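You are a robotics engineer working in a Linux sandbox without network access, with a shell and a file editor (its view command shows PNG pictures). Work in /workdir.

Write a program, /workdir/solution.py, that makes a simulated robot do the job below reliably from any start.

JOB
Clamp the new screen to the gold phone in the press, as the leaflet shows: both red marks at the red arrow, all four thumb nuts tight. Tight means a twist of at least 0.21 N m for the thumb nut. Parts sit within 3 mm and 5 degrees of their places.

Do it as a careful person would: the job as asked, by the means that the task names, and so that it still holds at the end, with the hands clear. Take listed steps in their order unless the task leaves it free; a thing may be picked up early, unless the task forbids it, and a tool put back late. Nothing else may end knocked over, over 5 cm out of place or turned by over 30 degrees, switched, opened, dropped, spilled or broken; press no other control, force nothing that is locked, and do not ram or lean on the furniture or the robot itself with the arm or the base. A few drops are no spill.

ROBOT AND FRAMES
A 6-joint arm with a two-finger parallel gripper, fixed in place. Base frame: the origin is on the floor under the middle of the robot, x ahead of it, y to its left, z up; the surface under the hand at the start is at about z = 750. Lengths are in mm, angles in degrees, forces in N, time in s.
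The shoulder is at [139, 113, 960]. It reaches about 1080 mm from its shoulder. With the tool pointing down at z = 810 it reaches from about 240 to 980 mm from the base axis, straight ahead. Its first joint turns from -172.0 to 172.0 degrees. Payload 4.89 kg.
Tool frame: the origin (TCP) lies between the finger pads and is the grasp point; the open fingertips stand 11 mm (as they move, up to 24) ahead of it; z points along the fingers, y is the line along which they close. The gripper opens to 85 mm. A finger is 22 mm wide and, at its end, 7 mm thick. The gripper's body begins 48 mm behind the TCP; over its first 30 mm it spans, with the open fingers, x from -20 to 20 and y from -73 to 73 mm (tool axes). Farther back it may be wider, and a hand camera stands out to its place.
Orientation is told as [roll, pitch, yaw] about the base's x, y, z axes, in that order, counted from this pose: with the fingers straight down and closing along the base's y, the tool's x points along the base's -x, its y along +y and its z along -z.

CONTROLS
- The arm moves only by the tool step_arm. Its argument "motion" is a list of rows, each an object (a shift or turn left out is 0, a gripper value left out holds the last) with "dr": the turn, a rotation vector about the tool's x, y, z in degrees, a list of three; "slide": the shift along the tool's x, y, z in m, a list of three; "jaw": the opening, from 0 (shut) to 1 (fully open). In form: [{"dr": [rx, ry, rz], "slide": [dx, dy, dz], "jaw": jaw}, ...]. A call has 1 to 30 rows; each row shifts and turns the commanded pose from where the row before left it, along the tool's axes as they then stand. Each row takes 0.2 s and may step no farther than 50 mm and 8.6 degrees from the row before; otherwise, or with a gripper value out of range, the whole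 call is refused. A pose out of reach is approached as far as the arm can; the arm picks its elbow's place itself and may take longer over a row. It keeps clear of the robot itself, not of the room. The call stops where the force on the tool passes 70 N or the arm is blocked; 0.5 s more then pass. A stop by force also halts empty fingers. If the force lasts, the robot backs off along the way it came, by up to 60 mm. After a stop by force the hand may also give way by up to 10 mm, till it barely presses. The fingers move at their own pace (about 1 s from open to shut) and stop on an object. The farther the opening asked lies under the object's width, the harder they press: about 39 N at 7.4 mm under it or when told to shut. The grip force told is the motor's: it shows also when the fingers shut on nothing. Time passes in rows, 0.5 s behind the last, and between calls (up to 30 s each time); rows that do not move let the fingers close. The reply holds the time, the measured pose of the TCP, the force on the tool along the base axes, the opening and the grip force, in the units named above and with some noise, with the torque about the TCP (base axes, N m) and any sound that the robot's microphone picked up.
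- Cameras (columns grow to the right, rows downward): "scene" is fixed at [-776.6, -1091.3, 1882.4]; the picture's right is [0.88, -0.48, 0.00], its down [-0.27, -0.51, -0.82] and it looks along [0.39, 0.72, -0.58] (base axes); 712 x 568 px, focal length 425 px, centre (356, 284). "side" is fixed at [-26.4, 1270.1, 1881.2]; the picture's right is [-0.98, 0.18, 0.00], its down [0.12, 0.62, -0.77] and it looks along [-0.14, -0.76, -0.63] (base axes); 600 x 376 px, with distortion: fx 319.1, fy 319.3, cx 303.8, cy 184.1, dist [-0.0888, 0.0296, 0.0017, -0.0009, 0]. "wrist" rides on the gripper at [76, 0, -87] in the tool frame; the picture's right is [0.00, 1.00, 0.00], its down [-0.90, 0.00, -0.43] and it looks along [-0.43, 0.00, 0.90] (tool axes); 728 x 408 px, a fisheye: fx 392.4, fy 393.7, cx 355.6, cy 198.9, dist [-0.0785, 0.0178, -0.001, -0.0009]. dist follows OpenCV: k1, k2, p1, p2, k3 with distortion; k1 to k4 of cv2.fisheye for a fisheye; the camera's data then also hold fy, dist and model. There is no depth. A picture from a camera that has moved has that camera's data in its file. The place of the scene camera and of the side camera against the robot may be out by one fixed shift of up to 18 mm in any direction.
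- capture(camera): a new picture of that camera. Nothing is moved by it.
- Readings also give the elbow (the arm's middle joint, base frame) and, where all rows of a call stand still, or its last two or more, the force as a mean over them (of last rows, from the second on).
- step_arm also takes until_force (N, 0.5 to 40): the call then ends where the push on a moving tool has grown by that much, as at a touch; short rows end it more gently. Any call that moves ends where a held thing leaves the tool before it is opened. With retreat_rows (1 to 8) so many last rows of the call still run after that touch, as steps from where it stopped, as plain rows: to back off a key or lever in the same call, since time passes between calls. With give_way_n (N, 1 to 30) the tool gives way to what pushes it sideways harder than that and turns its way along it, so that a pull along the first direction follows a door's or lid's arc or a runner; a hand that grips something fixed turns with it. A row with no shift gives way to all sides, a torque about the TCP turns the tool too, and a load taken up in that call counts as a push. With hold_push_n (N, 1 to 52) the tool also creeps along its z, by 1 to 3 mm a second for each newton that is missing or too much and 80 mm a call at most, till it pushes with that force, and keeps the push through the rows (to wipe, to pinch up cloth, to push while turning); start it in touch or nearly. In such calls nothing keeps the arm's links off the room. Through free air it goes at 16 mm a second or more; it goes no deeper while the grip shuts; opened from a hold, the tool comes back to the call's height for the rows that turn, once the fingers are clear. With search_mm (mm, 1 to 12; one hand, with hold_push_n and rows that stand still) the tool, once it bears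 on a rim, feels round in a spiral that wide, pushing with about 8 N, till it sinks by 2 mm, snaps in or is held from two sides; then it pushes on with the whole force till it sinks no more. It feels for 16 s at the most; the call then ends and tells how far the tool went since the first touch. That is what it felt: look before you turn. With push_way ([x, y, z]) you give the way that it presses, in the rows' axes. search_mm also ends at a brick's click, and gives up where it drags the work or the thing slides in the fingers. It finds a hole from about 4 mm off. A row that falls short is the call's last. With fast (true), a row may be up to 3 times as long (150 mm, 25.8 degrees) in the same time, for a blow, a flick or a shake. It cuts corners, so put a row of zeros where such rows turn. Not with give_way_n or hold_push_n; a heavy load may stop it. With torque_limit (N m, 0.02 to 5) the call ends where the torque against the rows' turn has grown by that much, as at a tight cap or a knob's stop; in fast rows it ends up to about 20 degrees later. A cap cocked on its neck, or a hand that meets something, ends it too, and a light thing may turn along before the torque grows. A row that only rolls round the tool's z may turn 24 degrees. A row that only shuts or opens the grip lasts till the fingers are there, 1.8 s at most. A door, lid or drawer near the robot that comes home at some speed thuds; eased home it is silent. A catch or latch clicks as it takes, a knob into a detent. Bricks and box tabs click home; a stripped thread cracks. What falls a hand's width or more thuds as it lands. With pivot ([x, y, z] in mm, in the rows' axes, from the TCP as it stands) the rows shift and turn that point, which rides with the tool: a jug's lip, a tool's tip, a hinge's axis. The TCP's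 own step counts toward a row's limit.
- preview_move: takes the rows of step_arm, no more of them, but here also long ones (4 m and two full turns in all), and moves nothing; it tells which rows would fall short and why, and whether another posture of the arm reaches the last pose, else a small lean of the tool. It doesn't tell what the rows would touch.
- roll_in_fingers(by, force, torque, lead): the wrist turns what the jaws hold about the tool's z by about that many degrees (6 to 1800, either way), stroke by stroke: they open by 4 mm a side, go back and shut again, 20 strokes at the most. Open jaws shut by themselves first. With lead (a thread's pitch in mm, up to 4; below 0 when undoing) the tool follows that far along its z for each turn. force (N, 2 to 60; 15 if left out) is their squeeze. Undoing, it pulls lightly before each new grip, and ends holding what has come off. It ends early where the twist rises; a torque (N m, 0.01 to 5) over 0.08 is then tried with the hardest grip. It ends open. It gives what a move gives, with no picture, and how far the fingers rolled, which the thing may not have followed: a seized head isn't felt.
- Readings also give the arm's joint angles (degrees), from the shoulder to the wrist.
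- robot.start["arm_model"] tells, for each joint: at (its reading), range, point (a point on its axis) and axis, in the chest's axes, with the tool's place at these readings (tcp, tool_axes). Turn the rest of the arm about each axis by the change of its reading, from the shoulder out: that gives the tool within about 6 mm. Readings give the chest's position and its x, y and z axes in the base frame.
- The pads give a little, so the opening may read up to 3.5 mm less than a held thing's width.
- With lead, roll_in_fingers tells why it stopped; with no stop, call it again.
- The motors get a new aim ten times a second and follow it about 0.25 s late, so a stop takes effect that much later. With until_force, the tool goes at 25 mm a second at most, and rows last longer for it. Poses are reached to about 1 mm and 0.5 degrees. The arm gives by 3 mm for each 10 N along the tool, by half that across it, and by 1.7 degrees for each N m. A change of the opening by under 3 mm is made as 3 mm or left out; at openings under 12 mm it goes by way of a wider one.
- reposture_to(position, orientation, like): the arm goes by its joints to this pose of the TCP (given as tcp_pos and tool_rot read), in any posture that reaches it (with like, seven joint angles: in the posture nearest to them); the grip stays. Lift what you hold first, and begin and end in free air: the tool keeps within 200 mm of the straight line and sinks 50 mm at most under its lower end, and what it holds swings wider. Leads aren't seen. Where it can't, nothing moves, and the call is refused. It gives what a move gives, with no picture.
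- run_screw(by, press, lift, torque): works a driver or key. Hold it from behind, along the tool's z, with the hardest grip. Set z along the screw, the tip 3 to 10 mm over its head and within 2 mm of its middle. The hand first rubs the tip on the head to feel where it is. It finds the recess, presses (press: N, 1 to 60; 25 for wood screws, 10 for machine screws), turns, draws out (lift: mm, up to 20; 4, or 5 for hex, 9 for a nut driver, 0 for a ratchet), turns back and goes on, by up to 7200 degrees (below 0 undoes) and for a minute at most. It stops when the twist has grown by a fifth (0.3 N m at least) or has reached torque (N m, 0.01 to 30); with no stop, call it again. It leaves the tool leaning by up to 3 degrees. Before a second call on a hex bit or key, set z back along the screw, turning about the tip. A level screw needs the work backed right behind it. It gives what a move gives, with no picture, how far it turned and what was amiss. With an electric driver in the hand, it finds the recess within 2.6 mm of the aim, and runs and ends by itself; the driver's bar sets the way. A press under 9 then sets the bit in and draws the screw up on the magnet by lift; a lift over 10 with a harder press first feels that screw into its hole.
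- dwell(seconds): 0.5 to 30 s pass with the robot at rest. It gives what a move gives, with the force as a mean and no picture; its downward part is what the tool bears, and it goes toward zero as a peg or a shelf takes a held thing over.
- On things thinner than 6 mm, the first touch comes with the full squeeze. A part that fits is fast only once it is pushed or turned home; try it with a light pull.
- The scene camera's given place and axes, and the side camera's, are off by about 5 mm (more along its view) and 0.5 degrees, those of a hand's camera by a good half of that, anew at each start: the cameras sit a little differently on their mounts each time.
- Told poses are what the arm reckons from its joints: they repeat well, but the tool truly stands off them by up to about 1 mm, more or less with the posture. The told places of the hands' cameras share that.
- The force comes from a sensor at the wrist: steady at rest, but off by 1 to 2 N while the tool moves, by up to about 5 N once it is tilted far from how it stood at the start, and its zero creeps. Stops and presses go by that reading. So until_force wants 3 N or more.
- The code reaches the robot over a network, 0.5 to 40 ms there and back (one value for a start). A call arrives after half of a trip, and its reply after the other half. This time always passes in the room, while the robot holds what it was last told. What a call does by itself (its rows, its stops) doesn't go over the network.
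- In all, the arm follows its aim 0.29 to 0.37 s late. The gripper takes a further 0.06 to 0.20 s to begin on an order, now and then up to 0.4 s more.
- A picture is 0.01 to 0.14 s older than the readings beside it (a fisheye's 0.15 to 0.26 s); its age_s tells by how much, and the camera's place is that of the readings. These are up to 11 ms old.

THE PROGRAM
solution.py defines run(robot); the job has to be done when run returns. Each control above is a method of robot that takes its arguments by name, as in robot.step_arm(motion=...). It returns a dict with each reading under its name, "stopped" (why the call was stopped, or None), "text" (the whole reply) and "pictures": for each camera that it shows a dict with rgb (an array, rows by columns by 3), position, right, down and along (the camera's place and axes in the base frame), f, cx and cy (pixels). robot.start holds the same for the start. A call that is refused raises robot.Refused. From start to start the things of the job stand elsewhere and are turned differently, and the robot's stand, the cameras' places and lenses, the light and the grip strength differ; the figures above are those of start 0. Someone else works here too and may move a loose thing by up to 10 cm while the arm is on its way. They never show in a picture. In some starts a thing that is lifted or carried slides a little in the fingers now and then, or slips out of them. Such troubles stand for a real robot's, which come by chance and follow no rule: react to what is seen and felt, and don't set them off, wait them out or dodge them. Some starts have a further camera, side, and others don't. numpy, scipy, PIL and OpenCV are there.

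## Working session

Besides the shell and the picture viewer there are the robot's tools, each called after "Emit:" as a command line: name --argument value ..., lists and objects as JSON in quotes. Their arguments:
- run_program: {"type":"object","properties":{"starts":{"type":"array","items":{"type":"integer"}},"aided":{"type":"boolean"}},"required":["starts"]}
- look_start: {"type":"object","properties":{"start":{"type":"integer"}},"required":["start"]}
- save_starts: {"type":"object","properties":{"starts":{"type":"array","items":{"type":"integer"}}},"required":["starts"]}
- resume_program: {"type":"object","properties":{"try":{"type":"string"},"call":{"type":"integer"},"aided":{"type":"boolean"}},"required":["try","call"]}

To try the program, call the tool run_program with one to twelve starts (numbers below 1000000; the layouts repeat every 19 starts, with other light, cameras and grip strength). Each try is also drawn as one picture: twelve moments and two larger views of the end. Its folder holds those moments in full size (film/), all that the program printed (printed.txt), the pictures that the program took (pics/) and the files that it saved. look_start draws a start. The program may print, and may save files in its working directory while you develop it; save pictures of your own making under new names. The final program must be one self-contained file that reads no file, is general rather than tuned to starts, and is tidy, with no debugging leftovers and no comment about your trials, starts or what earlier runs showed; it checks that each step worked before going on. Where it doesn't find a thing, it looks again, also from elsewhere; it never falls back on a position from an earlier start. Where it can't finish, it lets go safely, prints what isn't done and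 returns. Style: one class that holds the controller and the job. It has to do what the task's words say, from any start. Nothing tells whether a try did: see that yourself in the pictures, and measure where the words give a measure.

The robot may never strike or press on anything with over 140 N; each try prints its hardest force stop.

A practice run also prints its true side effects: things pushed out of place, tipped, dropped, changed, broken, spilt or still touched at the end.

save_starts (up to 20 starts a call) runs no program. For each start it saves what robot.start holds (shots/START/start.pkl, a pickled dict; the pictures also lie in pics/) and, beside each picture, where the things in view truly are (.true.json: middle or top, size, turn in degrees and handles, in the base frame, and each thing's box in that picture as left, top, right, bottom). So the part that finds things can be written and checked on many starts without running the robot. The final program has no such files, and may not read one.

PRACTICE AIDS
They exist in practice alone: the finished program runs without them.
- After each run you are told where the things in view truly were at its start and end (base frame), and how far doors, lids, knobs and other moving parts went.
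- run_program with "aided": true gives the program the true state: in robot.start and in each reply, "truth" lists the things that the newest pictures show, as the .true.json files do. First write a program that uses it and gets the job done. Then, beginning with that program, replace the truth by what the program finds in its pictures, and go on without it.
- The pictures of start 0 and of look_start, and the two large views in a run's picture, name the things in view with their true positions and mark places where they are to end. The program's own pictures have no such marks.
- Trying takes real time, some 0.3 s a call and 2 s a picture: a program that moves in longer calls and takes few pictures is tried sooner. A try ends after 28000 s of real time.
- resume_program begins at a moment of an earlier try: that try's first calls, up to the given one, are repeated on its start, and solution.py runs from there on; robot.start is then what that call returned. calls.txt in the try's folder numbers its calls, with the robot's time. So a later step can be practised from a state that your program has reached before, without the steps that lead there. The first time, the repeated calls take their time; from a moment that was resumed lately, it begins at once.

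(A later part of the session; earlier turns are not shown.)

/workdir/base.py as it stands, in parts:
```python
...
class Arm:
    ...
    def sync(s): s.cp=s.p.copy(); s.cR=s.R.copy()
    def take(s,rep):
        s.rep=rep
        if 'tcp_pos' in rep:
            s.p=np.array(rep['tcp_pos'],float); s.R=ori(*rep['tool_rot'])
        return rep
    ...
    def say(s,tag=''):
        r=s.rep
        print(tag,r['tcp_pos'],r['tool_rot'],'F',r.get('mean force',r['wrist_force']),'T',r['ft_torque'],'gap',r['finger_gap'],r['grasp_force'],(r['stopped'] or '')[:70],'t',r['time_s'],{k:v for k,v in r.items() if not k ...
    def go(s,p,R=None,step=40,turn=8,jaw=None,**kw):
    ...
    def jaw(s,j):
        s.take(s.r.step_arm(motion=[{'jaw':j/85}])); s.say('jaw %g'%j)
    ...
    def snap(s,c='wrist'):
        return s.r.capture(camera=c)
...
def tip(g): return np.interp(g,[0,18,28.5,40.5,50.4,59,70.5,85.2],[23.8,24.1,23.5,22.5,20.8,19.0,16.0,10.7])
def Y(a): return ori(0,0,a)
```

Emit:
run_program --starts '[0,1,2,3,4,5,6,7,8,9]' --aided true

```text
start 0: the program ran to its end; ended at 120 s after 99 calls; force stops 0; side effects: none; picture: runs/012_start0/film.png
truly, at the start (base frame, mm): press base middle [605.0, -148.0, 781.0], turned -82.0 degrees; gold phone body middle [557.0, -7.0, 770.0], turned -85.0 degrees; new screen middle [549.0, 83.0, 767.0], turned -85.0 degrees; orange foam pad middle [677.0, 48.0, 770.0], turned 5.0 degrees; blue pressure plate middle [595.0, -302.0, 764.0], turned -90.0 degrees; yellow buffer middle [615.0, -394.0, 762.0], turned -26.0 degrees; yellow buffer middle [427.0, -110.0, 756.0], turned 132.0 degrees; yellow buffer middle [408.0, -249.0, 756.0], turned 0.0 degrees; thumb nut middle [511.0, -421.0, 763.0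], turned 89.0 degrees; thumb nut middle [573.0, -454.0, 763.0], turned -90.0 degrees; thumb nut middle [630.0, -454.0, 763.0], turned -90.0 degrees; thumb nut middle [833.0, -491.0, 757.0], turned -172.0 degrees; ribbed plywood board middle [600.0, 42.0, 758.0], turned -85.0 degrees; plywood peg board middle [601.0, -427.0, 755.0], turned -90.0 degrees
truly, at the end (base frame, mm): press base middle [605.0, -148.0, 781.0], turned -82.0 degrees; gold phone body middle [557.0, -7.0, 770.0], turned -85.0 degrees; new screen middle [549.0, 83.0, 767.0], turned -85.0 degrees; orange foam pad middle [677.0, 48.0, 770.0], turned 5.0 degrees; blue pressure plate middle [595.0, -302.0, 764.0], turned -90.0 degrees; yellow buffer middle [740.0, -394.0, 756.0], turned -109.0 degrees; thumb nut middle [511.0, -421.0, 763.0], turned 89.0 degrees; thumb nut middle [573.0, -454.0, 763.0], turned -90.0 degrees; thumb nut middle [630.0, -454.0, 763.0], turned -90.0 degrees; thumb nut middle [833.0, -491.0, 757.0], turned -172.0 degrees; rear camera middle [673.0, -545.0, 766.0], turned -92.0 degrees; earpiece middle [671.0, -607.0, 765.0], turned -92.0 degrees; shield can middle [617.0, -543.0, 764.0], turned -92.0 degrees; plywood peg board middle [601.0, -427.0, 755.0], turned -90.0 degrees; charging board middle [613.0, -605.0, 766.0], turned -92.0 degrees; small blue kitting tray middle [613.0, -605.0, 758.0], turned -92.0 degrees
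27 4 4 120.3

start 1: the program ran to its end; ended at 122 s after 99 calls; force stops 0; side effects: none; picture: runs/012_start1/film.png
truly, at the start (base frame, mm): press base middle [589.0, -249.0, 781.0], turned -100.0 degrees; gold phone body middle [462.0, -115.0, 770.0], turned -88.0 degrees; new screen middle [459.0, -25.0, 767.0], turned -88.0 degrees; orange foam pad middle [585.0, -65.0, 770.0], turned 2.0 degrees; blue pressure plate middle [558.0, -390.0, 764.0], turned -88.0 degrees; yellow buffer middle [332.0, -495.0, 756.0], turned -39.0 degrees; yellow buffer middle [269.0, -399.0, 756.0], turned -93.0 degrees; yellow buffer middle [547.0, -472.0, 759.0], turned 46.0 degrees; yellow buffer middle [449.0, -251.0, 756.0], turned -124.0 degrees; thumb nut middle [420.0, -396.0, 757.0], turned -110.0 degrees; thumb nut middle [516.0, -555.0, 763.0], turned -90.0 degrees; thumb nut middle [573.0, -555.0, 763.0], turned -90.0 degrees; thumb nut middle [647.0, -553.0, 763.0], turned 24.0 degrees; ribbed plywood board middle [507.0, -68.0, 758.0], turned -88.0 degrees; pink cloth middle [445.0, 158.0, 772.0], its own corners [[403.0, 258.0, 751.0], [405.0, 172.0, 751.0], [507.0, 58.0, 751.0], [511.0, 188.0, 751.0]], 24% lying open; press leaflet middle [813.0, -330.0, 883.0], turned -90.0 degrees
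truly, at the end (base frame, mm): press base middle [589.0, -249.0, 781.0], turned -100.0 degrees; gold phone body middle [462.0, -115.0, 770.0], turned -88.0 degrees; new screen middle [459.0, -25.0, 767.0], turned -88.0 degrees; orange foam pad middle [585.0, -65.0, 770.0], turned 2.0 degrees; blue pressure plate middle [558.0, -390.0, 764.0], turned -88.0 degrees; yellow buffer middle [332.0, -495.0, 756.0], turned -39.0 degrees; yellow buffer middle [547.0, -472.0, 759.0], turned 46.0 degrees; thumb nut middle [420.0, -396.0, 757.0], turned -110.0 degrees; thumb nut middle [516.0, -555.0, 763.0], turned -90.0 degrees; thumb nut middle [573.0, -555.0, 763.0], turned -90.0 degrees; thumb nut middle [647.0, -553.0, 763.0], turned 24.0 degrees; rear camera middle [623.0, -645.0, 766.0], turned -92.0 degrees; plywood peg board middle [545.0, -528.0, 755.0], turned -90.0 degrees; shield can middle [567.0, -643.0, 764.0], turned -92.0 degrees; earpiece middle [621.0, -707.0, 765.0], turned -92.0 degrees; sim reader middle [511.0, -641.0, 765.0], turned -92.0 degrees
27 4 4 122.4

start 2: the program ran to its end; ended at 120 s after 99 calls; force stops 0; side effects: none; picture: runs/012_start2/film.png
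truly, at the start (base frame, mm): press base middle [585.0, -73.0, 781.0], turned -2.0 degrees; gold phone body middle [510.0, 114.0, 770.0], turned -95.0 degrees; new screen middle [518.0, 204.0, 767.0], turned -95.0 degrees; orange foam pad middle [638.0, 147.0, 770.0], turned -5.0 degrees; blue pressure plate middle [342.0, -161.0, 764.0], turned 138.0 degrees; yellow buffer middle [436.0, -13.0, 756.0], turned 118.0 degrees; yellow buffer middle [621.0, -311.0, 762.0], turned 97.0 degrees; yellow buffer middle [507.0, -223.0, 756.0], turned 148.0 degrees; yellow buffer middle [662.0, -224.0, 756.0], turned -135.0 degrees; thumb nut middle [460.0, -376.0, 763.0], turned 19.0 degrees; thumb nut middle [533.0, -369.0, 763.0], turned -54.0 degrees; thumb nut middle [579.0, -354.0, 763.0], turned -90.0 degrees; thumb nut middle [697.0, -440.0, 757.0], turned 164.0 degrees; press leaflet middle [808.0, -21.0, 883.0], turned -88.0 degrees; ribbed plywood board middle [561.0, 154.0, 758.0], turned -95.0 degrees; plywood peg board middle [551.0, -327.0, 755.0], turned -90.0 degrees
truly, at the end (base frame, mm): press base middle [585.0, -73.0, 781.0], turned -2.0 degrees; gold phone body middle [510.0, 114.0, 770.0], turned -95.0 degrees; new screen middle [518.0, 204.0, 767.0], turned -95.0 degrees; orange foam pad middle [638.0, 147.0, 770.0], turned -5.0 degrees; blue pressure plate middle [342.0, -161.0, 764.0], turned 138.0 degrees; yellow buffer middle [621.0, -311.0, 762.0], turned 97.0 degrees; yellow buffer middle [662.0, -224.0, 756.0], turned -135.0 degrees; thumb nut middle [460.0, -376.0, 763.0], turned 19.0 degrees; thumb nut middle [533.0, -369.0, 763.0], turned -54.0 degrees; thumb nut middle [579.0, -354.0, 763.0], turned -90.0 degrees; thumb nut middle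 [697.0, -440.0, 757.0], turned 164.0 degrees; rear camera middle [623.0, -445.0, 766.0], turned -92.0 degrees; earpiece middle [621.0, -507.0, 765.0], turned -92.0 degrees; shield can middle [567.0, -443.0, 764.0], turned -92.0 degrees; front camera middle [619.0, -567.0, 765.0], turned -92.0 degrees; charging board middle [563.0, -505.0, 766.0], turned -92.0 degrees
27 4 4 119.7

start 3: the program ran to its end; ended at 123 s after 99 calls; force stops 0; side effects: none; picture: runs/012_start3/film.png
truly, at the start (base frame, mm): press base middle [665.0, -345.0, 781.0], turned -88.0 degrees; gold phone body middle [539.0, -193.0, 770.0], turned -83.0 degrees; new screen middle [528.0, -103.0, 767.0], turned -83.0 degrees; orange foam pad middle [658.0, -132.0, 770.0], turned 7.0 degrees; blue pressure plate middle [626.0, -490.0, 764.0], turned -86.0 degrees; yellow buffer middle [543.0, -328.0, 756.0], turned 175.0 degrees; yellow buffer middle [437.0, -395.0, 756.0], turned 167.0 degrees; yellow buffer middle [624.0, -615.0, 762.0], turned 28.0 degrees; yellow buffer middle [468.0, -358.0, 756.0], turned -177.0 degrees; thumb nut middle [338.0, -599.0, 757.0], turned 153.0 degrees; thumb nut middle [452.0, -555.0, 757.0], turned 180.0 degrees; thumb nut middle [680.0, -654.0, 763.0], turned -90.0 degrees; thumb nut middle [720.0, -582.0, 763.0], turned -122.0 degrees
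truly, at the end (base frame, mm): press base middle [665.0, -345.0, 781.0], turned -88.0 degrees; gold phone body middle [539.0, -193.0, 770.0], turned -83.0 degrees; new screen middle [528.0, -103.0, 767.0], turned -83.0 degrees; orange foam pad middle [658.0, -132.0, 770.0], turned 7.0 degrees; blue pressure plate middle [626.0, -490.0, 764.0], turned -86.0 degrees; yellow buffer middle [543.0, -328.0, 756.0], turned 175.0 degrees; yellow buffer middle [437.0, -395.0, 756.0], turned 167.0 degrees; yellow buffer middle [624.0, -615.0, 762.0], turned 28.0 degrees; yellow buffer middle [468.0, -358.0, 756.0], turned -177.0 degrees; thumb nut middle [369.0, -556.0, 757.0], turned 150.0 degrees; thumb nut middle [452.0, -555.0, 757.0], turned 180.0 degrees; thumb nut middle [680.0, -654.0, 763.0], turned -90.0 degrees; thumb nut middle [720.0, -582.0, 763.0], turned -122.0 degrees; plywood peg board middle [651.0, -627.0, 755.0], turned -90.0 degrees; press leaflet middle [882.0, -475.0, 883.0], turned -87.0 degrees; rear camera middle [723.0, -745.0, 766.0], turned -92.0 degrees
27 4 5 123.0

start 4: the program ran to its end; ended at 119 s after 99 calls; force stops 0; side effects: none; picture: runs/012_start4/film.png
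truly, at the start (base frame, mm): press base middle [593.0, -291.0, 781.0], turned -81.0 degrees; gold phone body middle [525.0, -168.0, 770.0], turned -89.0 degrees; new screen middle [524.0, -78.0, 767.0], turned -89.0 degrees; orange foam pad middle [650.0, -121.0, 770.0], turned 1.0 degrees; blue pressure plate middle [584.0, -433.0, 764.0], turned -90.0 degrees; yellow buffer middle [374.0, -451.0, 756.0], turned -44.0 degrees; yellow buffer middle [382.0, -295.0, 756.0], turned 141.0 degrees; yellow buffer middle [406.0, -357.0, 756.0], turned -171.0 degrees; yellow buffer middle [453.0, -370.0, 756.0], turned 124.0 degrees; thumb nut middle [461.0, -541.0, 763.0], turned -23.0 degrees; thumb nut middle [501.0, -590.0, 763.0], turned -90.0 degrees; thumb nut middle [611.0, -612.0, 763.0], turned 90.0 degrees; thumb nut middle [770.0, -605.0, 757.0], turned -175.0 degrees; ribbed plywood board middle [572.0, -122.0, 758.0], turned -89.0 degrees; pink cloth middle [445.0, 108.0, 772.0], its own corners [[403.0, 208.0, 751.0], [405.0, 122.0, 751.0], [507.0, 8.0, 751.0], [511.0, 138.0, 751.0]], 24% lying open
truly, at the end (base frame, mm): press base middle [593.0, -291.0, 781.0], turned -81.0 degrees; gold phone body middle [525.0, -168.0, 770.0], turned -89.0 degrees; new screen middle [524.0, -78.0, 767.0], turned -89.0 degrees; orange foam pad middle [650.0, -121.0, 770.0], turned 1.0 degrees; blue pressure plate middle [584.0, -433.0, 764.0], turned -90.0 degrees; thumb nut middle [449.0, -569.0, 763.0], turned -23.0 degrees; thumb nut middle [501.0, -590.0, 763.0], turned -90.0 degrees; thumb nut middle [611.0, -612.0, 763.0], turned 90.0 degrees; thumb nut middle [770.0, -605.0, 757.0], turned -175.0 degrees; rear camera middle [623.0, -695.0, 766.0], turned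 -92.0 degrees; press leaflet middle [832.0, -359.0, 883.0], turned -90.0 degrees; shield can middle [567.0, -693.0, 764.0], turned -92.0 degrees; plywood peg board middle [529.0, -563.0, 755.0], turned -90.0 degrees; earpiece middle [621.0, -757.0, 765.0], turned -92.0 degrees; charging board middle [564.0, -755.0, 766.0], turned -92.0 degrees; sim reader middle [511.0, -691.0, 765.0], turned -92.0 degrees
27 4 5 118.6

start 5: the program ran to its end; ended at 126 s after 99 calls; force stops 0; side effects: none; picture: runs/012_start5/film.png
truly, at the start (base frame, mm): press base middle [565.0, -179.0, 781.0], turned 91.0 degrees; gold phone body middle [565.0, -45.0, 770.0], turned -99.0 degrees; new screen middle [578.0, 44.0, 767.0], turned -99.0 degrees; orange foam pad middle [695.0, -20.0, 770.0], turned -9.0 degrees; blue pressure plate middle [647.0, -354.0, 764.0], turned -91.0 degrees; yellow buffer middle [456.0, -310.0, 756.0], turned -169.0 degrees; yellow buffer middle [515.0, -366.0, 756.0], turned 75.0 degrees; yellow buffer middle [706.0, -145.0, 756.0], turned 92.0 degrees; yellow buffer middle [444.0, -477.0, 756.0], turned -78.0 degrees; thumb nut middle [378.0, -341.0, 757.0], turned -117.0 degrees; thumb nut middle [587.0, -447.0, 764.0], turned 108.0 degrees; thumb nut middle [630.0, -504.0, 763.0], turned -90.0 degrees; thumb nut middle [659.0, -456.0, 763.0], turned 12.0 degrees; ribbed plywood board middle [618.0, -8.0, 758.0], turned -99.0 degrees; pink cloth middle [495.0, 208.0, 772.0], its own corners [[453.0, 308.0, 751.0], [455.0, 222.0, 751.0], [557.0, 108.0, 751.0], [561.0, 238.0, 751.0]], 24% lying open
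truly, at the end (base frame, mm): press base middle [565.0, -179.0, 781.0], turned 91.0 degrees; gold phone body middle [565.0, -45.0, 770.0], turned -99.0 degrees; new screen middle [578.0, 44.0, 767.0], turned -99.0 degrees; orange foam pad middle [695.0, -20.0, 770.0], turned -9.0 degrees; blue pressure plate middle [647.0, -354.0, 764.0], turned -91.0 degrees; yellow buffer middle [456.0, -310.0, 756.0], turned -169.0 degrees; yellow buffer middle [515.0, -366.0, 756.0], turned 75.0 degrees; yellow buffer middle [706.0, -145.0, 756.0], turned 92.0 degrees; yellow buffer middle [444.0, -477.0, 756.0], turned -78.0 degrees; thumb nut middle [378.0, -341.0, 757.0], turned -117.0 degrees; thumb nut middle [587.0, -447.0, 764.0], turned 108.0 degrees; thumb nut middle [630.0, -504.0, 763.0], turned -90.0 degrees; thumb nut middle [659.0, -456.0, 763.0], turned 12.0 degrees; plywood peg board middle [601.0, -477.0, 755.0], turned -90.0 degrees; rear camera middle [673.0, -595.0, 766.0], turned -92.0 degrees; shield can middle [617.0, -593.0, 764.0], turned -92.0 degrees
27 4 4 125.6

start 6: the program ran to its end; ended at 133 s after 99 calls; force stops 0; side effects: none; picture: runs/012_start6/film.png
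truly, at the start (base frame, mm): press base middle [540.0, -342.0, 781.0], turned -100.0 degrees; gold phone body middle [507.0, -199.0, 770.0], turned -97.0 degrees; new screen middle [518.0, -110.0, 767.0], turned -97.0 degrees; orange foam pad middle [636.0, -169.0, 770.0], turned -7.0 degrees; blue pressure plate middle [569.0, -481.0, 764.0], turned -90.0 degrees; yellow buffer middle [374.0, -758.0, 756.0], turned 106.0 degrees; yellow buffer middle [419.0, -445.0, 756.0], turned 35.0 degrees; yellow buffer middle [368.0, -678.0, 756.0], turned 160.0 degrees; yellow buffer middle [694.0, -404.0, 756.0], turned 88.0 degrees; thumb nut middle [488.0, -630.0, 763.0], turned -90.0 degrees; thumb nut middle [545.0, -630.0, 763.0], turned -90.0 degrees; thumb nut middle [625.0, -608.0, 763.0], turned -132.0 degrees; thumb nut middle [731.0, -686.0, 757.0], turned 100.0 degrees; ribbed plywood board middle [559.0, -160.0, 758.0], turned -97.0 degrees; pink cloth middle [445.0, 58.0, 772.0], its own corners [[403.0, 158.0, 751.0], [405.0, 72.0, 751.0], [507.0, -42.0, 751.0], [511.0, 88.0, 751.0]], 24% lying open
truly, at the end (base frame, mm): press base middle [540.0, -342.0, 781.0], turned -100.0 degrees; gold phone body middle [507.0, -199.0, 770.0], turned -97.0 degrees; new screen middle [518.0, -110.0, 767.0], turned -97.0 degrees; orange foam pad middle [636.0, -169.0, 770.0], turned -7.0 degrees; blue pressure plate middle [569.0, -481.0, 764.0], turned -90.0 degrees; yellow buffer middle [374.0, -758.0, 756.0], turned 106.0 degrees; yellow buffer middle [419.0, -445.0, 756.0], turned 35.0 degrees; yellow buffer middle [368.0, -678.0, 756.0], turned 160.0 degrees; thumb nut middle [488.0, -630.0, 763.0], turned -90.0 degrees; thumb nut middle [545.0, -630.0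, 763.0], turned -90.0 degrees; thumb nut middle [625.0, -608.0, 763.0], turned -132.0 degrees; thumb nut middle [731.0, -686.0, 757.0], turned 100.0 degrees; rear camera middle [623.0, -745.0, 766.0], turned -92.0 degrees; plywood peg board middle [573.0, -603.0, 755.0], turned -90.0 degrees; shield can middle [567.0, -743.0, 764.0], turned -92.0 degrees; earpiece middle [621.0, -807.0, 765.0], turned -92.0 degrees
27 4 4 132.9

start 7: the program ran to its end; ended at 119 s after 99 calls; force stops 0; side effects: none; picture: runs/012_start7/film.png
truly, at the start (base frame, mm): press base middle [640.0, -248.0, 781.0], turned -92.0 degrees; gold phone body middle [505.0, -93.0, 770.0], turned -97.0 degrees; new screen middle [516.0, -4.0, 767.0], turned -97.0 degrees; orange foam pad middle [635.0, -64.0, 770.0], turned -7.0 degrees; blue pressure plate middle [390.0, -254.0, 764.0], turned 79.0 degrees; yellow buffer middle [682.0, -438.0, 756.0], turned 155.0 degrees; yellow buffer middle [681.0, -344.0, 756.0], turned -65.0 degrees; yellow buffer middle [782.0, -563.0, 756.0], turned 147.0 degrees; yellow buffer middle [435.0, -493.0, 756.0], turned -109.0 degrees; thumb nut middle [492.0, -393.0, 757.0], turned 132.0 degrees; thumb nut middle [573.0, -554.0, 763.0], turned -90.0 degrees; thumb nut middle [641.0, -550.0, 764.0], turned -117.0 degrees; thumb nut middle [671.0, -494.0, 763.0], turned -91.0 degrees; plywood peg board middle [601.0, -527.0, 755.0], turned -90.0 degrees
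truly, at the end (base frame, mm): press base middle [640.0, -248.0, 781.0], turned -92.0 degrees; gold phone body middle [505.0, -93.0, 770.0], turned -97.0 degrees; new screen middle [516.0, -4.0, 767.0], turned -97.0 degrees; orange foam pad middle [635.0, -64.0, 770.0], turned -7.0 degrees; blue pressure plate middle [390.0, -254.0, 764.0], turned 79.0 degrees; yellow buffer middle [682.0, -438.0, 756.0], turned 155.0 degrees; yellow buffer middle [681.0, -344.0, 756.0], turned -65.0 degrees; yellow buffer middle [782.0, -563.0, 756.0], turned 147.0 degrees; yellow buffer middle [435.0, -493.0, 756.0], turned -109.0 degrees; thumb nut middle [492.0, -393.0, 757.0], turned 132.0 degrees; thumb nut middle [573.0, -554.0, 763.0], turned -90.0 degrees; thumb nut middle [641.0, -550.0, 764.0], turned -117.0 degrees; thumb nut middle [671.0, -494.0, 763.0], turned -91.0 degrees; plywood peg board middle [601.0, -527.0, 755.0], turned -90.0 degrees; rear camera middle [673.0, -645.0, 766.0], turned -92.0 degrees; shield can middle [617.0, -643.0, 764.0], turned -92.0 degrees
27 4 4 118.6

start 8: the program ran to its end; ended at 124 s after 99 calls; force stops 0; side effects: none; picture: runs/012_start8/film.png
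truly, at the start (base frame, mm): press base middle [479.0, -233.0, 781.0], turned -90.0 degrees; gold phone body middle [540.0, -105.0, 770.0], turned -82.0 degrees; new screen middle [528.0, -16.0, 767.0], turned -82.0 degrees; orange foam pad middle [658.0, -43.0, 770.0], turned 8.0 degrees; blue pressure plate middle [549.0, -369.0, 764.0], turned -95.0 degrees; yellow buffer middle [419.0, -357.0, 756.0], turned 50.0 degrees; yellow buffer middle [759.0, -509.0, 756.0], turned 100.0 degrees; yellow buffer middle [429.0, -455.0, 756.0], turned 84.0 degrees; yellow buffer middle [372.0, -406.0, 756.0], turned 95.0 degrees; thumb nut middle [531.0, -543.0, 763.0], turned -87.0 degrees; thumb nut middle [588.0, -539.0, 763.0], turned -87.0 degrees; thumb nut middle [688.0, -493.0, 763.0], turned -129.0 degrees; thumb nut middle [837.0, -552.0, 757.0], turned -83.0 degrees; sim reader middle [561.0, -641.0, 765.0], turned -92.0 degrees; plywood peg board middle [614.0, -511.0, 755.0], turned -87.0 degrees
truly, at the end (base frame, mm): press base middle [479.0, -233.0, 781.0], turned -90.0 degrees; gold phone body middle [540.0, -105.0, 770.0], turned -82.0 degrees; new screen middle [528.0, -16.0, 767.0], turned -82.0 degrees; orange foam pad middle [658.0, -43.0, 770.0], turned 8.0 degrees; blue pressure plate middle [549.0, -369.0, 764.0], turned -95.0 degrees; yellow buffer middle [759.0, -509.0, 756.0], turned 100.0 degrees; thumb nut middle [531.0, -543.0, 763.0], turned -87.0 degrees; thumb nut middle [588.0, -539.0, 763.0], turned -87.0 degrees; thumb nut middle [688.0, -493.0, 763.0], turned -129.0 degrees; thumb nut middle [837.0, -552.0, 757.0], turned -83.0 degrees; rear camera middle [673.0, -645.0, 766.0], turned -92.0 degrees; plywood peg board middle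 [614.0, -511.0, 755.0], turned -87.0 degrees; shield can middle [617.0, -643.0, 764.0], turned -92.0 degrees; earpiece middle [671.0, -707.0, 765.0], turned -92.0 degrees; charging board middle [614.0, -705.0, 766.0], turned -92.0 degrees; press leaflet middle [888.0, -256.0, 883.0], turned -100.0 degrees
27 4 4 123.7

start 9: the program ran to its end; ended at 122 s after 99 calls; force stops 0; side effects: none; picture: runs/012_start9/film.png
truly, at the start (base frame, mm): press base middle [342.0, 575.0, 781.0], turned -1.0 degrees; gold phone body middle [205.0, 464.0, 770.0], turned -2.0 degrees; new screen middle [115.0, 466.0, 767.0], turned -2.0 degrees; orange foam pad middle [163.0, 590.0, 770.0], turned 88.0 degrees; blue pressure plate middle [479.0, 554.0, 764.0], turned -3.0 degrees; yellow buffer middle [635.0, 535.0, 762.0], turned 132.0 degrees; yellow buffer middle [597.0, 497.0, 762.0], turned -44.0 degrees; yellow buffer middle [444.0, 402.0, 756.0], turned -95.0 degrees; yellow buffer middle [518.0, 309.0, 756.0], turned -170.0 degrees; thumb nut middle [715.0, 418.0, 757.0], turned 119.0 degrees; thumb nut middle [659.0, 489.0, 763.0], turned -105.0 degrees; thumb nut middle [641.0, 577.0, 763.0], turned 1.0 degrees; thumb nut middle [534.0, 689.0, 757.0], turned 86.0 degrees; ribbed plywood board middle [161.0, 512.0, 758.0], turned -2.0 degrees; pink cloth middle [-58.0, 445.0, 772.0], its own corners [[-158.0, 403.0, 751.0], [-72.0, 405.0, 751.0], [42.0, 507.0, 751.0], [-87.0, 511.0, 751.0]], 24% lying open; press leaflet middle [386.0, 846.0, 883.0], turned -4.0 degrees
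truly, at the end (base frame, mm): press base middle [342.0, 575.0, 781.0], turned -1.0 degrees; gold phone body middle [205.0, 464.0, 770.0], turned -2.0 degrees; new screen middle [115.0, 466.0, 767.0], turned -2.0 degrees; orange foam pad middle [163.0, 590.0, 770.0], turned 88.0 degrees; blue pressure plate middle [479.0, 554.0, 764.0], turned -3.0 degrees; yellow buffer middle [635.0, 535.0, 762.0], turned 132.0 degrees; yellow buffer middle [597.0, 497.0, 762.0], turned -44.0 degrees; thumb nut middle [715.0, 418.0, 757.0], turned 119.0 degrees; thumb nut middle [659.0, 489.0, 763.0], turned -105.0 degrees; thumb nut middle [641.0, 577.0, 763.0], turned 1.0 degrees; thumb nut middle [534.0, 689.0, 757.0], turned 86.0 degrees; port bracket middle [863.0, 507.0, 765.0], turned -2.0 degrees; vibration motor middle [803.0, 509.0, 765.0], turned -2.0 degrees; sim reader middle [741.0, 511.0, 765.0], turned -2.0 degrees; loudspeaker middle [865.0, 563.0, 766.0], turned -2.0 degrees; charging board middle [805.0, 563.0, 766.0], turned -2.0 degrees
short yellow buffer [635. 535. 762.] [820.1 -32.1 833.1] [635. 535. 832.]
short yellow buffer [597. 497. 762.] [766.8 -35.1 833. ] [597. 497. 832.]
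short yellow buffer [444. 402. 756.] [589.4  -3.2 826.7] [444. 402. 826.]
short yellow buffer [518. 309. 756.] [ 582.2 -121.6  826.7] [518. 309. 826.]
short thumb nut [715. 418. 757.] [ 801.1 -172.   827.9] [715. 418. 827.]
short thumb nut [659. 489. 763.] [807.3 -82.5 833.9] [659. 489. 833.]
short thumb nut [641. 577. 763.] [852.9  -4.2 833.8] [641. 577. 833.]
short thumb nut [534. 689. 757.] [848.2 149.7 827.7] [534. 689. 827.]
27 4 4 122.2
```

```bash
cd /workdir; python - <<'E'
import pickle,numpy as np
from scipy.spatial.transform import Rotation as Rot
np.set_printoptions(suppress=True,linewidth=200,precision=1)
log=pickle.load(open('runs/012_start9/log.pkl','rb'))
for l in log[:20]:
    print(l[0],l[1],l[5],np.degrees(Rot.from_matrix(l[2].T@l[6]).as_rotvec()),l[4])
E
sed -n 1,8p runs/012_start9/calls.txt | cut -c1-250; ls runs/012_start9
```

```text
survey [ 344.9  120.8 1044.6] [ 345.5  120.7 1044. ] [0.1 0.1 0.1] [-2.8, -29.8, 0.0, 126.0, 96.3, 89.9, -22.2]
survey [ 239.   262.9 1044.2] [ 213.8  297.1 1044. ] [ 0.  -0.2 -6.8] [30.9, -28.0, 0.0, 125.1, 97.0, 90.1, -16.6]
survey [ 239.   262.9 1044.2] [   4.7  366.  1044. ] [  0.1  -0.2 -41.8] [30.9, -28.0, 0.0, 125.1, 97.0, 90.1, -16.6]
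survey [ 401.6  439.6 1044. ] [   7.9  605.9 1044. ] [  0.1  -0.2 -41.8] [38.3, 8.2, 0.0, 95.7, 103.8, 90.1, -9.2]
survey [ 551.7  224.9 1044.2] [ 263.2  545.9 1044. ] [ -0.1  -0.1 -41.9] [10.2, 6.0, 0.0, 98.2, 104.1, 90.1, -12.1]
survey [ 597.1  -33.5 1044.7] [ 469.2  383.5 1044. ] [ -0.2   0.2 -41.8] [-17.9, 5.5, 0.0, 98.8, 104.5, 90.1, -15.4]
survey [ 529.1 -287.1 1044.2] [ 587.3  149.2 1044. ] [ -0.    0.1 -41.8] [-45.6, 7.1, 0.0, 97.0, 104.2, 90.0, -18.1]
survey [ 642.8 -346.  1065.1] [ 711.9  180.9 1064.9] [-10.4   0.1 -40.5] [-43.5, 17.1, 0.0, 86.1, 116.9, 86.3, -15.5]
survey [ 725.3  -39.2 1065.4] [ 568.8  464.8 1064.9] [-10.3  -0.1 -40.5] [-16.1, 15.7, 0.0, 87.9, 117.3, 86.9, -13.2]
survey [ 669.9  273.4 1065.5] [ 319.   661.6 1064.9] [-10.2  -0.  -40.6] [11.6, 15.9, 0.0, 87.6, 117.4, 87.5, -10.4]
press [602.7 185.5 895.9] [327.9 551.3 895.5] [  0.2   0.1 -41.9] [5.3, 18.7, 0.0, 106.2, 124.8, 89.8, -12.1]
press [622.1 211.1 878.4] [324.9 583.2 877.4] [ -0.1  -0.1 -41.7] [7.7, 23.3, 0.0, 102.6, 125.8, 89.9, 75.0]
press [657.5 182.4 876.1] [370.6 585.  874.9] [ 17.8   0.1 -38. ] [0.7, 35.7, 0.0, 80.0, 92.6, 80.3, 21.4]
press [633.3 174.9 878.5] [357.4 563.9 877.4] [  0.1  -0.1 -42. ] [4.1, 23.2, 0.0, 102.8, 125.9, 90.1, -98.2]
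press [600.2 148.5 877.2] [350.7 521.8 876.3] [-10.5   0.1 -40.4] [-4.4, 15.8, 0.0, 117.8, 140.5, 76.7, -61.0]
pressure plate [716.7  86.7 881.2] [479. 554. 880.] [  0.1   0.3 -41.8] [-4.3, 30.2, 0.0, 91.2, 121.4, 89.7, -49.5]
gold phone [453.4 202.5 881.4] [205. 464. 880.] [  0.2  -0.2 -42.3] [9.7, 4.0, 0.0, 127.6, 131.3, 90.1, -36.0]
new screen [387.8 264.6 881.2] [115. 466. 880.] [  0.2  -0.2 -42.3] [20.4, 1.1, 0.0, 130.6, 131.5, 90.0, -25.3]
foam pad [506.8 325.1 881.2] [163. 590. 880.] [ -0.1  -0.  -41.8] [22.0, 17.5, 0.0, 110.6, 128.1, 90.0, 65.8]
yellow buffer [820.1 -32.1 833.1] [635. 535. 832.] [  0.2  -0.  -42.3] [-12.6, 45.4, 0.0, 72.3, 117.6, 89.9, -13.2]
1 1.7 s step_arm
2 4.4 s step_arm
3 5.4 s dwell
4 5.4 s capture
5 7.2 s step_arm
6 8.2 s dwell
7 8.2 s capture
8 9.0 s step_arm
calls.txt
film
film.png
log.pkl
pics
printed.txt
solution.py
truth.pkl
```

```bash
cd /workdir; cat ex6.py; echo ------; cat ex7.py; echo -----; cat ex8.py | head -30
```

```text
def run(robot):
    a=Arm(robot)
    PR=np.array([605.3,-148.7]); PA=7.77
    def move(name,xy,yaw,ztip,w,sq,op,zend,rel,look=True):
        print('=====',name)
        z=ztip+tip(w)
        a.go([*xy,860],Y(yaw),jaw=op); a.shot(name+' above')
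        a.go([*xy,z+15]); a.go([*xy,z],step=8,until_force=5); a.shot(name+' around')
        a.jaw(max(0,w-sq)); a.shot(name+' gripped')
        a.go([*xy,z+12],step=6); a.shot(name+' lifted'); a.go([*xy,865]); 
        a.go([*PR,865],Y(PA)); a.shot(name+' over'); a.truth(name)
        if name!='plate':
            a.go([*PR,zend+tip(w)+22]); a.shot(name+' low')
        else:
            a.go([*PR,z+65]); a.shot(name+' low')
        a.go([*PR,zend+tip(w)-4],step=4,until_force=5); a.shot(name+' down'); a.truth(name)
        a.jaw(rel); a.shot(name+' released')
        a.go([*PR,870]); a.shot(name+' after'); a.truth(name,'press base')
    move('phone',(557.1,-7.9),4.7,767.5,59,4,72,766,68)
    move('screen',(549.8,81.5),4.7,766.3,55,3,68,773,64)
    move('foam',(678,47.35),94.7,767.5,59,3,72,776,68)
    move('plate',(595.4,-302.4),0.1,759,16,10,40,786,36)
    a.look([*PR,790],200,10,PA); a.look([*PR,790],200,-20,PA-90)
------
PR=np.array([605.3,-148.7]); PA=7.77
def stud(i,j):
    c,s=np.cos(np.radians(PA)),np.sin(np.radians(PA)); return PR+np.array([[c,-s],[s,c]])@[72*i,41*j]
def run(robot):
    a=Arm(robot); a.take(robot.dwell(seconds=.5)); a.sync()
    for xy,z0,st,off in (((427.3,-110.5),750,(1,1),0),((408.3,-249.5),750,(1,-1),0.8),((615.3,-394.5),756,(-1,1),-1.5),((740.3,-394.5),750,(-1,-1),0)):
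        print('=====')
        z=z0+6+tip(18); S=stud(*st)+[off,0]
        a.go([*a.cp[:2],860],jaw=34); a.go([*xy,860],Y(0)); a.go([*xy,z+30]); a.shot('b above'); a.go([*xy,z],step=8,until_force=5); a.shot('b around')
        a.jaw(13); a.shot('b gripped'); a.go([*xy,860]); a.go([*S,860]); a.shot('b over'); a.go([*S,811+3+6+tip(18)]); a.shot('b low')
        a.go([*S,786+6+tip(18)],step=3,until_force=4); a.shot('b down')
        if a.p[2]>830:
            a.take(robot.step_arm(motion=[{'slide':[0,0,0]}]*3,hold_push_n=6,search_mm=4)); a.sync(); a.say('search'); print(a.rep['text'][:400]); a.shot('searched')
        a.jaw(28); a.go([*S,860]); a.shot('b after'); a.truth('buffer','press base')
-----
PR=np.array([605.3,-148.7]); PA=7.77
def stud(i,j):
    c,s=np.cos(np.radians(PA)),np.sin(np.radians(PA)); return PR+np.array([[c,-s],[s,c]])@[72*i,41*j]
def run(robot):
    a=Arm(robot); a.take(robot.dwell(seconds=.5)); a.sync()
    for xy,z0,st,off in (((573.3,-454.5),756,(1,1),0),):
        z=z0+6+tip(28); S=stud(*st)+[0.3,0]
        a.go([*a.cp[:2],860],jaw=44); a.go([*xy,860],Y(0)); a.go([*xy,z+30]); a.shot('n above'); a.go([*xy,z],step=8,until_force=5); a.shot('n around')
        a.jaw(22); a.shot('n gripped'); a.go([*xy,860]); a.go([*S,860]); a.shot('n over'); a.go([*S,811+3+6+tip(28)]); a.shot('n low')
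        a.go([*S,800+6+tip(28)],step=3,until_force=4); a.shot('n down'); a.truth('nut')
        a.take(robot.step_arm(motion=[{'slide':[0,0,0]}]*3,hold_push_n=6,search_mm=3)); a.sync(); a.say('search'); a.shot('searched'); a.truth('nut')
        for k in range(6):
            a.take(robot.roll_in_fingers(by=360,lead=1.25,torque=0.1)); a.sync(); a.say('roll'); a.shot('rolled'); a.truth('nut','press base')
        print(a.rep['text'][:900])
```

```bash
cd /workdir; cat > ex12.py <<'E'
PR=np.array([605.3,-148.7]); PA=7.77
def stud(i,j):
    c,s=np.cos(np.radians(PA)),np.sin(np.radians(PA)); return PR+np.array([[c,-s],[s,c]])@[72*i,41*j]
def rolls(d):
    n=int(np.ceil(abs(d)/24)); return [{'dr':[0,0,d/n]}]*n
def run(robot):
    a=Arm(robot); say=a.say; a.say=lambda *x:None
    def tr():
        r=a.snap()
        print('     ',[(t['name'][:6],t['centre'],t['yaw'],t['tilt']) for t in r['truth'] if 'size' in t and (t['centre'][2]>790 and ('nut' in t['name'] or 'buffer' in t['name']) or 'press base' in t['name'] or 'plate' in t['name'])])
    def move(name,xy,yaw,ztip,w,sq,op,zend,rel,look=True):
        z=ztip+tip(w)
        a.go([*xy,860],Y(yaw),jaw=op)
        a.go([*xy,z+15]); a.go([*xy,z],step=8,until_force=5)
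        a.jaw(max(0,w-sq))
        a.go([*xy,z+12],step=6); a.go([*xy,865]); 
        a.go([*PR,865],Y(PA))
        a.go([*PR,zend+tip(w)+22 if name!='plate' else z+65])
        a.go([*PR,zend+tip(w)-4],step=4,until_force=5); say(name)
        a.jaw(rel)
        a.go([*PR,870])
    move('phone',(557.1,-7.9),4.7,767.5,59,4,72,766,68)
    move('screen',(549.8,81.5),4.7,766.3,55,3,68,773,64)
    move('foam',(678,47.35),94.7,767.5,59,3,72,776,68)
    move('plate',(595.4,-302.4),0.1,759,16,10,40,786,36)
    for xy,z0,st in (((427.3,-110.5),750,(1,1)),((408.3,-249.5),750,(1,-1)),((615.3,-394.5),756,(-1,1)),((740.3,-394.5),750,(-1,-1))):
        z=z0+6+tip(18); S=stud(*st)
        a.go([*a.cp[:2],860],jaw=34); a.go([*xy,860],Y(0)); a.go([*xy,z+20]); a.go([*xy,z],step=8,until_force=5)
        a.jaw(13); a.go([*xy,860]); a.go([*S,860]); a.go([*S,811+3+6+tip(18)])
        a.go([*S,786+6+tip(18)],step=3,until_force=4); say('buffer')
        if a.p[2]>823:
            a.take(robot.step_arm(motion=[{'slide':[0,0,0]}]*3,hold_push_n=6,search_mm=4)); a.sync(); say('search')
        a.jaw(28); a.go([*S,860],Y(0))
    tr()
    for xy,z0,st in (((573.3,-454.5),756,(1,1)),((630.3,-454.5),756,(-1,-1)),((511.3,-421.5),756,(1,-1)),((833.3,-491.5),750,(-1,1))):
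        z=z0+6+tip(28); S=stud(*st)
        a.go([*a.cp[:2],860],jaw=44); a.go([*xy,860],Y(-20)); a.go([*xy,z+20]);  a.go([*xy,z],step=8,until_force=5)
        a.jaw(22); a.go([*xy,860]); a.go([*S,860],Y(80)); a.go([*S,811+3+6+tip(28)])
        a.go([*S,800+6+tip(28)],step=3,until_force=4); say('nut')
        if a.p[2]>840:
            a.take(robot.step_arm(motion=[{'slide':[0,0,0]}]*3,hold_push_n=4,search_mm=3)); a.sync(); say('search')
            S=a.p[:2].copy()
        z=a.p[2]; a.go([*S,z],Y(80)); say('level')
        t0=time.time()
        for k in range(11):
            a.take(robot.step_arm(motion=rolls(180),torque_limit=0.1)); F=a.rep['wrist_force']; T=a.rep['ft_torque']
            if a.rep['stopped']: print(a.rep['stopped']); a.sync(); break
            a.take(robot.step_arm(motion=[{'jaw':36/85}]+rolls(-180)+[{'slide':[0,0,0.000625]},{'jaw':22/85}])); a.cp[2]-=.625
            print(k,F,T[2],a.rep['wrist_force'],a.rep['finger_gap'],a.p)
        print(time.time()-t0); a.jaw(40); a.go([*S,860]); tr()
    print(a.rep['time_s'])
E
cat base.py ex12.py > solution.py
```

```text
(no output)
```

Emit:
run_program --starts '[0]' --aided true

```text
start 0: the program ran to its end; ended at 574 s after 233 calls; force stops 0; side effects: none; picture: runs/013_start0/film.png
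truly, at the start (base frame, mm): press base middle [605.0, -148.0, 781.0], turned -82.0 degrees; gold phone body middle [557.0, -7.0, 770.0], turned -85.0 degrees; new screen middle [549.0, 83.0, 767.0], turned -85.0 degrees; orange foam pad middle [677.0, 48.0, 770.0], turned 5.0 degrees; blue pressure plate middle [595.0, -302.0, 764.0], turned -90.0 degrees; yellow buffer middle [615.0, -394.0, 762.0], turned -26.0 degrees; yellow buffer middle [427.0, -110.0, 756.0], turned 132.0 degrees; yellow buffer middle [408.0, -249.0, 756.0], turned 0.0 degrees; thumb nut middle [511.0, -421.0, 763.0], turned 89.0 degrees; thumb nut middle [573.0, -454.0, 763.0], turned -90.0 degrees; thumb nut middle [630.0, -454.0, 763.0], turned -90.0 degrees; thumb nut middle [833.0, -491.0, 757.0], turned -172.0 degrees; ribbed plywood board middle [600.0, 42.0, 758.0], turned -85.0 degrees; plywood peg board middle [601.0, -427.0, 755.0], turned -90.0 degrees
truly, at the end (base frame, mm): press base middle [604.0, -146.0, 781.0], turned -83.0 degrees; gold phone body middle [604.0, -146.0, 770.0], turned -84.0 degrees; new screen middle [549.0, 84.0, 767.0], turned -85.0 degrees; orange foam pad middle [604.0, -146.0, 779.0], turned -83.0 degrees; blue pressure plate middle [660.0, -300.0, 764.0], turned -95.0 degrees; yellow buffer middle [604.0, -285.0, 762.0], turned -157.0 degrees; yellow buffer middle [671.0, -97.0, 768.0], turned 130.0 degrees; yellow buffer middle [680.0, -178.0, 768.0], turned 4.0 degrees; thumb nut middle [681.0, -178.0, 809.0], turned 12.0 degrees; thumb nut middle [671.0, -97.0, 809.0], turned -169.0 degrees; thumb nut middle [538.0, -195.0, 809.0], turned -168.0 degrees; thumb nut middle [528.0, -114.0, 809.0], turned 102.0 degrees; ribbed plywood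 board middle [600.0, 42.0, 758.0], turned -85.0 degrees; plywood peg board middle [601.0, -427.0, 755.0], turned -90.0 degrees; press leaflet middle [889.0, -215.0, 883.0], turned -92.0 degrees; pink cloth middle [495.0, 258.0, 772.0], its own corners [[453.0, 358.0, 751.0], [455.0, 272.0, 751.0], [557.0, 158.0, 751.0], [561.0, 288.0, 751.0]], 24% lying open
0.3] 0.0 [0.0, 0.1, 2.4] 26.1 [ 681.  -179.4  838.6]
3 [4.7, -1.8, 0.1] 0.03 [-0.2, 0.1, 0.2] 26.1 [ 680.7 -179.5  836.8]
4 [2.9, -1.9, -0.1] 0.03 [-0.1, 0.0, -0.3] 26.1 [ 680.8 -179.5  836.5]
5 [2.9, -1.7, 0.7] 0.03 [2.8, -1.3, -0.1] 26.1 [ 680.9 -179.7  835.8]
6 [0.3, -0.2, -2.0] -0.01 [-0.1, 0.5, 2.6] 26.1 [ 681.  -179.3  836.5]
7 [2.4, -1.0, -0.4] 0.03 [-0.8, -0.1, -0.4] 26.1 [ 680.8 -179.8  834.3]
8 [-0.1, 0.2, -2.9] -0.01 [-0.6, 0.7, 2.2] 26.1 [ 680.9 -179.3  835.2]
9 [0.4, 0.1, 0.1] 0.03 [-0.2, -0.1, -0.3] 25.5 [ 680.9 -179.6  833.1]
10 [3.3, -1.4, 0.3] 0.03 [-0.1, -0.4, 0.2] 26.1 [ 681.  -179.4  832.6]
115.29938435554504
      [('press ', [605.0, -147.0, 781.0], -83.0, 0), ('blue p', [660.0, -300.0, 764.0], -95.0, 0), ('thumb ', [681.0, -179.0, 809.0], 12.0, 0), ('thumb ', [671.0, -97.0, 809.0], -168.0, 0), ('thumb ', [538.0, -197.0, 809.0], -167.0, 0)]
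nut [528.5, -117.9, 840.9] [-0.2, -0.2, 79.9] F [-0.6, 0.3, -0.2] T [-0.04, -0.11, 0.01] gap 26.1 19.3 stopped in row 3: the force on the tool changed by as much as was aske t 481.1 
search [527.8, -114.6, 838.5] [0.2, 0.0, 79.9] F [-0.42, 0.53, 3.79] T [-0.01, -0.07, 0.0] gap 25.5 19.2 stopped in row 3: it sank and bears again, or is held from two sides;  t 489.5 {'the tool went since the first touch': [-0.8, 3.3, -2.4]}
level [527.8, -114.6, 838.5] [0.2, 0.0, 79.9] F [-0.6, -0.2, 0.2] T [-0.01, -0.11, 0.0] gap 25.5 18.9  t 490.3 
0 [-2.5, -4.3, -3.1] 0.03 [-0.7, 0.0, -0.3] 26.1 [ 527.9 -114.4  838.2]
1 [-0.5, 0.1, -0.4] 0.02 [-0.3, 0.0, 0.1] 26.1 [ 527.6 -114.6  837.7]
2 [-0.3, 0.5, -0.2] 0.03 [-0.6, 0.4, -0.3] 26.1 [ 527.6 -114.4  837.1]
3 [-0.5, -0.4, 0.0] 0.03 [-0.8, -0.1, 0.3] 26.1 [ 527.8 -114.8  836.5]
4 [-0.6, -0.1, 0.5] 0.03 [-0.8, 0.0, 0.1] 25.5 [ 527.7 -114.6  835.9]
5 [-1.0, -0.2, -0.2] 0.02 [-0.7, -0.1, -0.1] 26.1 [ 527.7 -114.6  834.4]
6 [0.1, -0.1, -2.2] -0.03 [-1.2, 0.2, 2.6] 26.1 [ 527.7 -114.6  835.1]
7 [0.1, 0.2, 0.4] 0.03 [-0.5, 0.0, 0.5] 26.1 [ 527.6 -114.6  833.4]
8 [-0.6, -0.2, 0.2] 0.03 [-0.1, 0.3, -0.3] 25.5 [ 527.6 -114.6  833.6]
9 [-0.3, -0.2, 0.2] 0.02 [-0.4, 0.0, -0.1] 25.5 [ 527.7 -114.5  832.2]
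10 [-0.3, -0.3, -2.5] -0.01 [-1.0, 0.4, 2.9] 26.1 [ 527.6 -114.6  832.7]
110.9722068309784
      [('press ', [604.0, -146.0, 781.0], -83.0, 0), ('blue p', [660.0, -300.0, 764.0], -95.0, 0), ('thumb ', [681.0, -178.0, 809.0], 12.0, 0), ('thumb ', [671.0, -97.0, 809.0], -169.0, 0), ('thumb ', [538.0, -195.0, 809.0], -168.0, 0), ('thumb ', [528.0, -114.0, 809.0], 102.0, 0)]
573.8
```

```bash
cd /workdir; tail -2 runs/013_start0/calls.txt
```

```text
232 573.8 s step_arm
233 573.8 s capture
```

```bash
cd /workdir; head -16 runs/013_start0/printed.txt | cut -c1-200
```

```text
phone [605.1, -149.0, 786.6] [0.0, 0.2, 7.8] F [-0.8, 0.7, 0.9] T [-0.07, -0.01, 0.01] gap 58.8 19.2 stopped in row 7: the force on the tool changed by as much as was aske t 12.7 
screen [604.7, -149.1, 795.3] [0.0, 0.2, 7.6] F [-0.3, 0.5, 0.9] T [-0.06, -0.06, 0.01] gap 51.9 0.0 stopped in row 7: the force on the tool changed by as much as was aske t 27.7 
foam [605.2, -148.3, 794.5] [-0.2, -0.1, 8.1] F [-0.5, 0.0, 0.3] T [-0.06, -0.11, 0.01] gap 56.4 1.7 stopped in row 7: the held thing left the tool; the commanded pose is  t 44.5 
plate [605.5, -149.4, 806.2] [-0.1, -0.1, 7.6] F [-0.2, -0.3, 2.7] T [0.05, 0.01, 0.02] gap 6.9 0.1  t 60.1 
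buffer [670.8, -98.3, 815.7] [0.0, 0.1, 0.1] F [-0.3, -0.1, 0.3] T [0.01, -0.06, 0.01] gap 18.0 21.0  t 76.3 
buffer [682.1, -179.7, 840.2] [0.0, 0.1, 0.1] F [-0.7, 0.1, -0.5] T [-0.01, -0.1, 0.0] gap 15.6 8.2 stopped in row 3: the force on the tool changed by as much as was aske t 91.1 
search [682.3, -180.1, 803.8] [0.2, 0.2, 4.0] F [-0.3, -0.33, 4.06] T [0.09, -0.08, 0.01] gap 18.0 20.7  t 112.2 {'the tool went since the first touch': [-0.3, -0.6, 0.1]}
buffer [528.4, -117.8, 816.3] [0.1, 0.4, 0.3] F [-0.3, -0.3, -0.2] T [0.05, -0.06, 0.01] gap 13.2 0.0  t 128.2 
buffer [538.7, -199.4, 816.3] [-0.1, 0.0, -0.2] F [-0.3, 0.0, -0.1] T [0.0, -0.06, 0.02] gap 16.8 15.2  t 144.5 
      [('press ', [605.0, -148.0, 781.0], -82.0, 0), ('blue p', [660.0, -300.0, 764.0], -95.0, 0)]
nut [670.6, -97.8, 838.3] [0.0, 0.2, 79.9] F [-0.1, -0.4, 0.6] T [0.08, -0.04, 0.01] gap 26.1 18.6 stopped in row 4: the force on the tool changed by as much as was aske t 160.6 
level [670.6, -97.9, 838.4] [0.0, -0.2, 79.9] F [-1.0, 3.2, 0.7] T [0.02, 0.06, 0.01] gap 26.1 17.5  t 161.5 
0 [-2.4, -3.1, -3.3] 0.04 [-0.3, -0.2, -0.3] 26.1 [670.4 -98.7 837.9]
1 [0.1, -0.1, -2.9] 0.01 [-0.7, -0.1, 2.2] 26.1 [670.7 -98.8 838.4]
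2 [0.3, 0.1, -0.4] 0.03 [-0.1, -0.5, -0.1] 26.1 [670.4 -98.7 836.9]
3 [-1.4, -2.8, -1.9] 0.0 [-0.2, -0.3, 2.3] 26.1 [670.3 -98.7 837.2]
```

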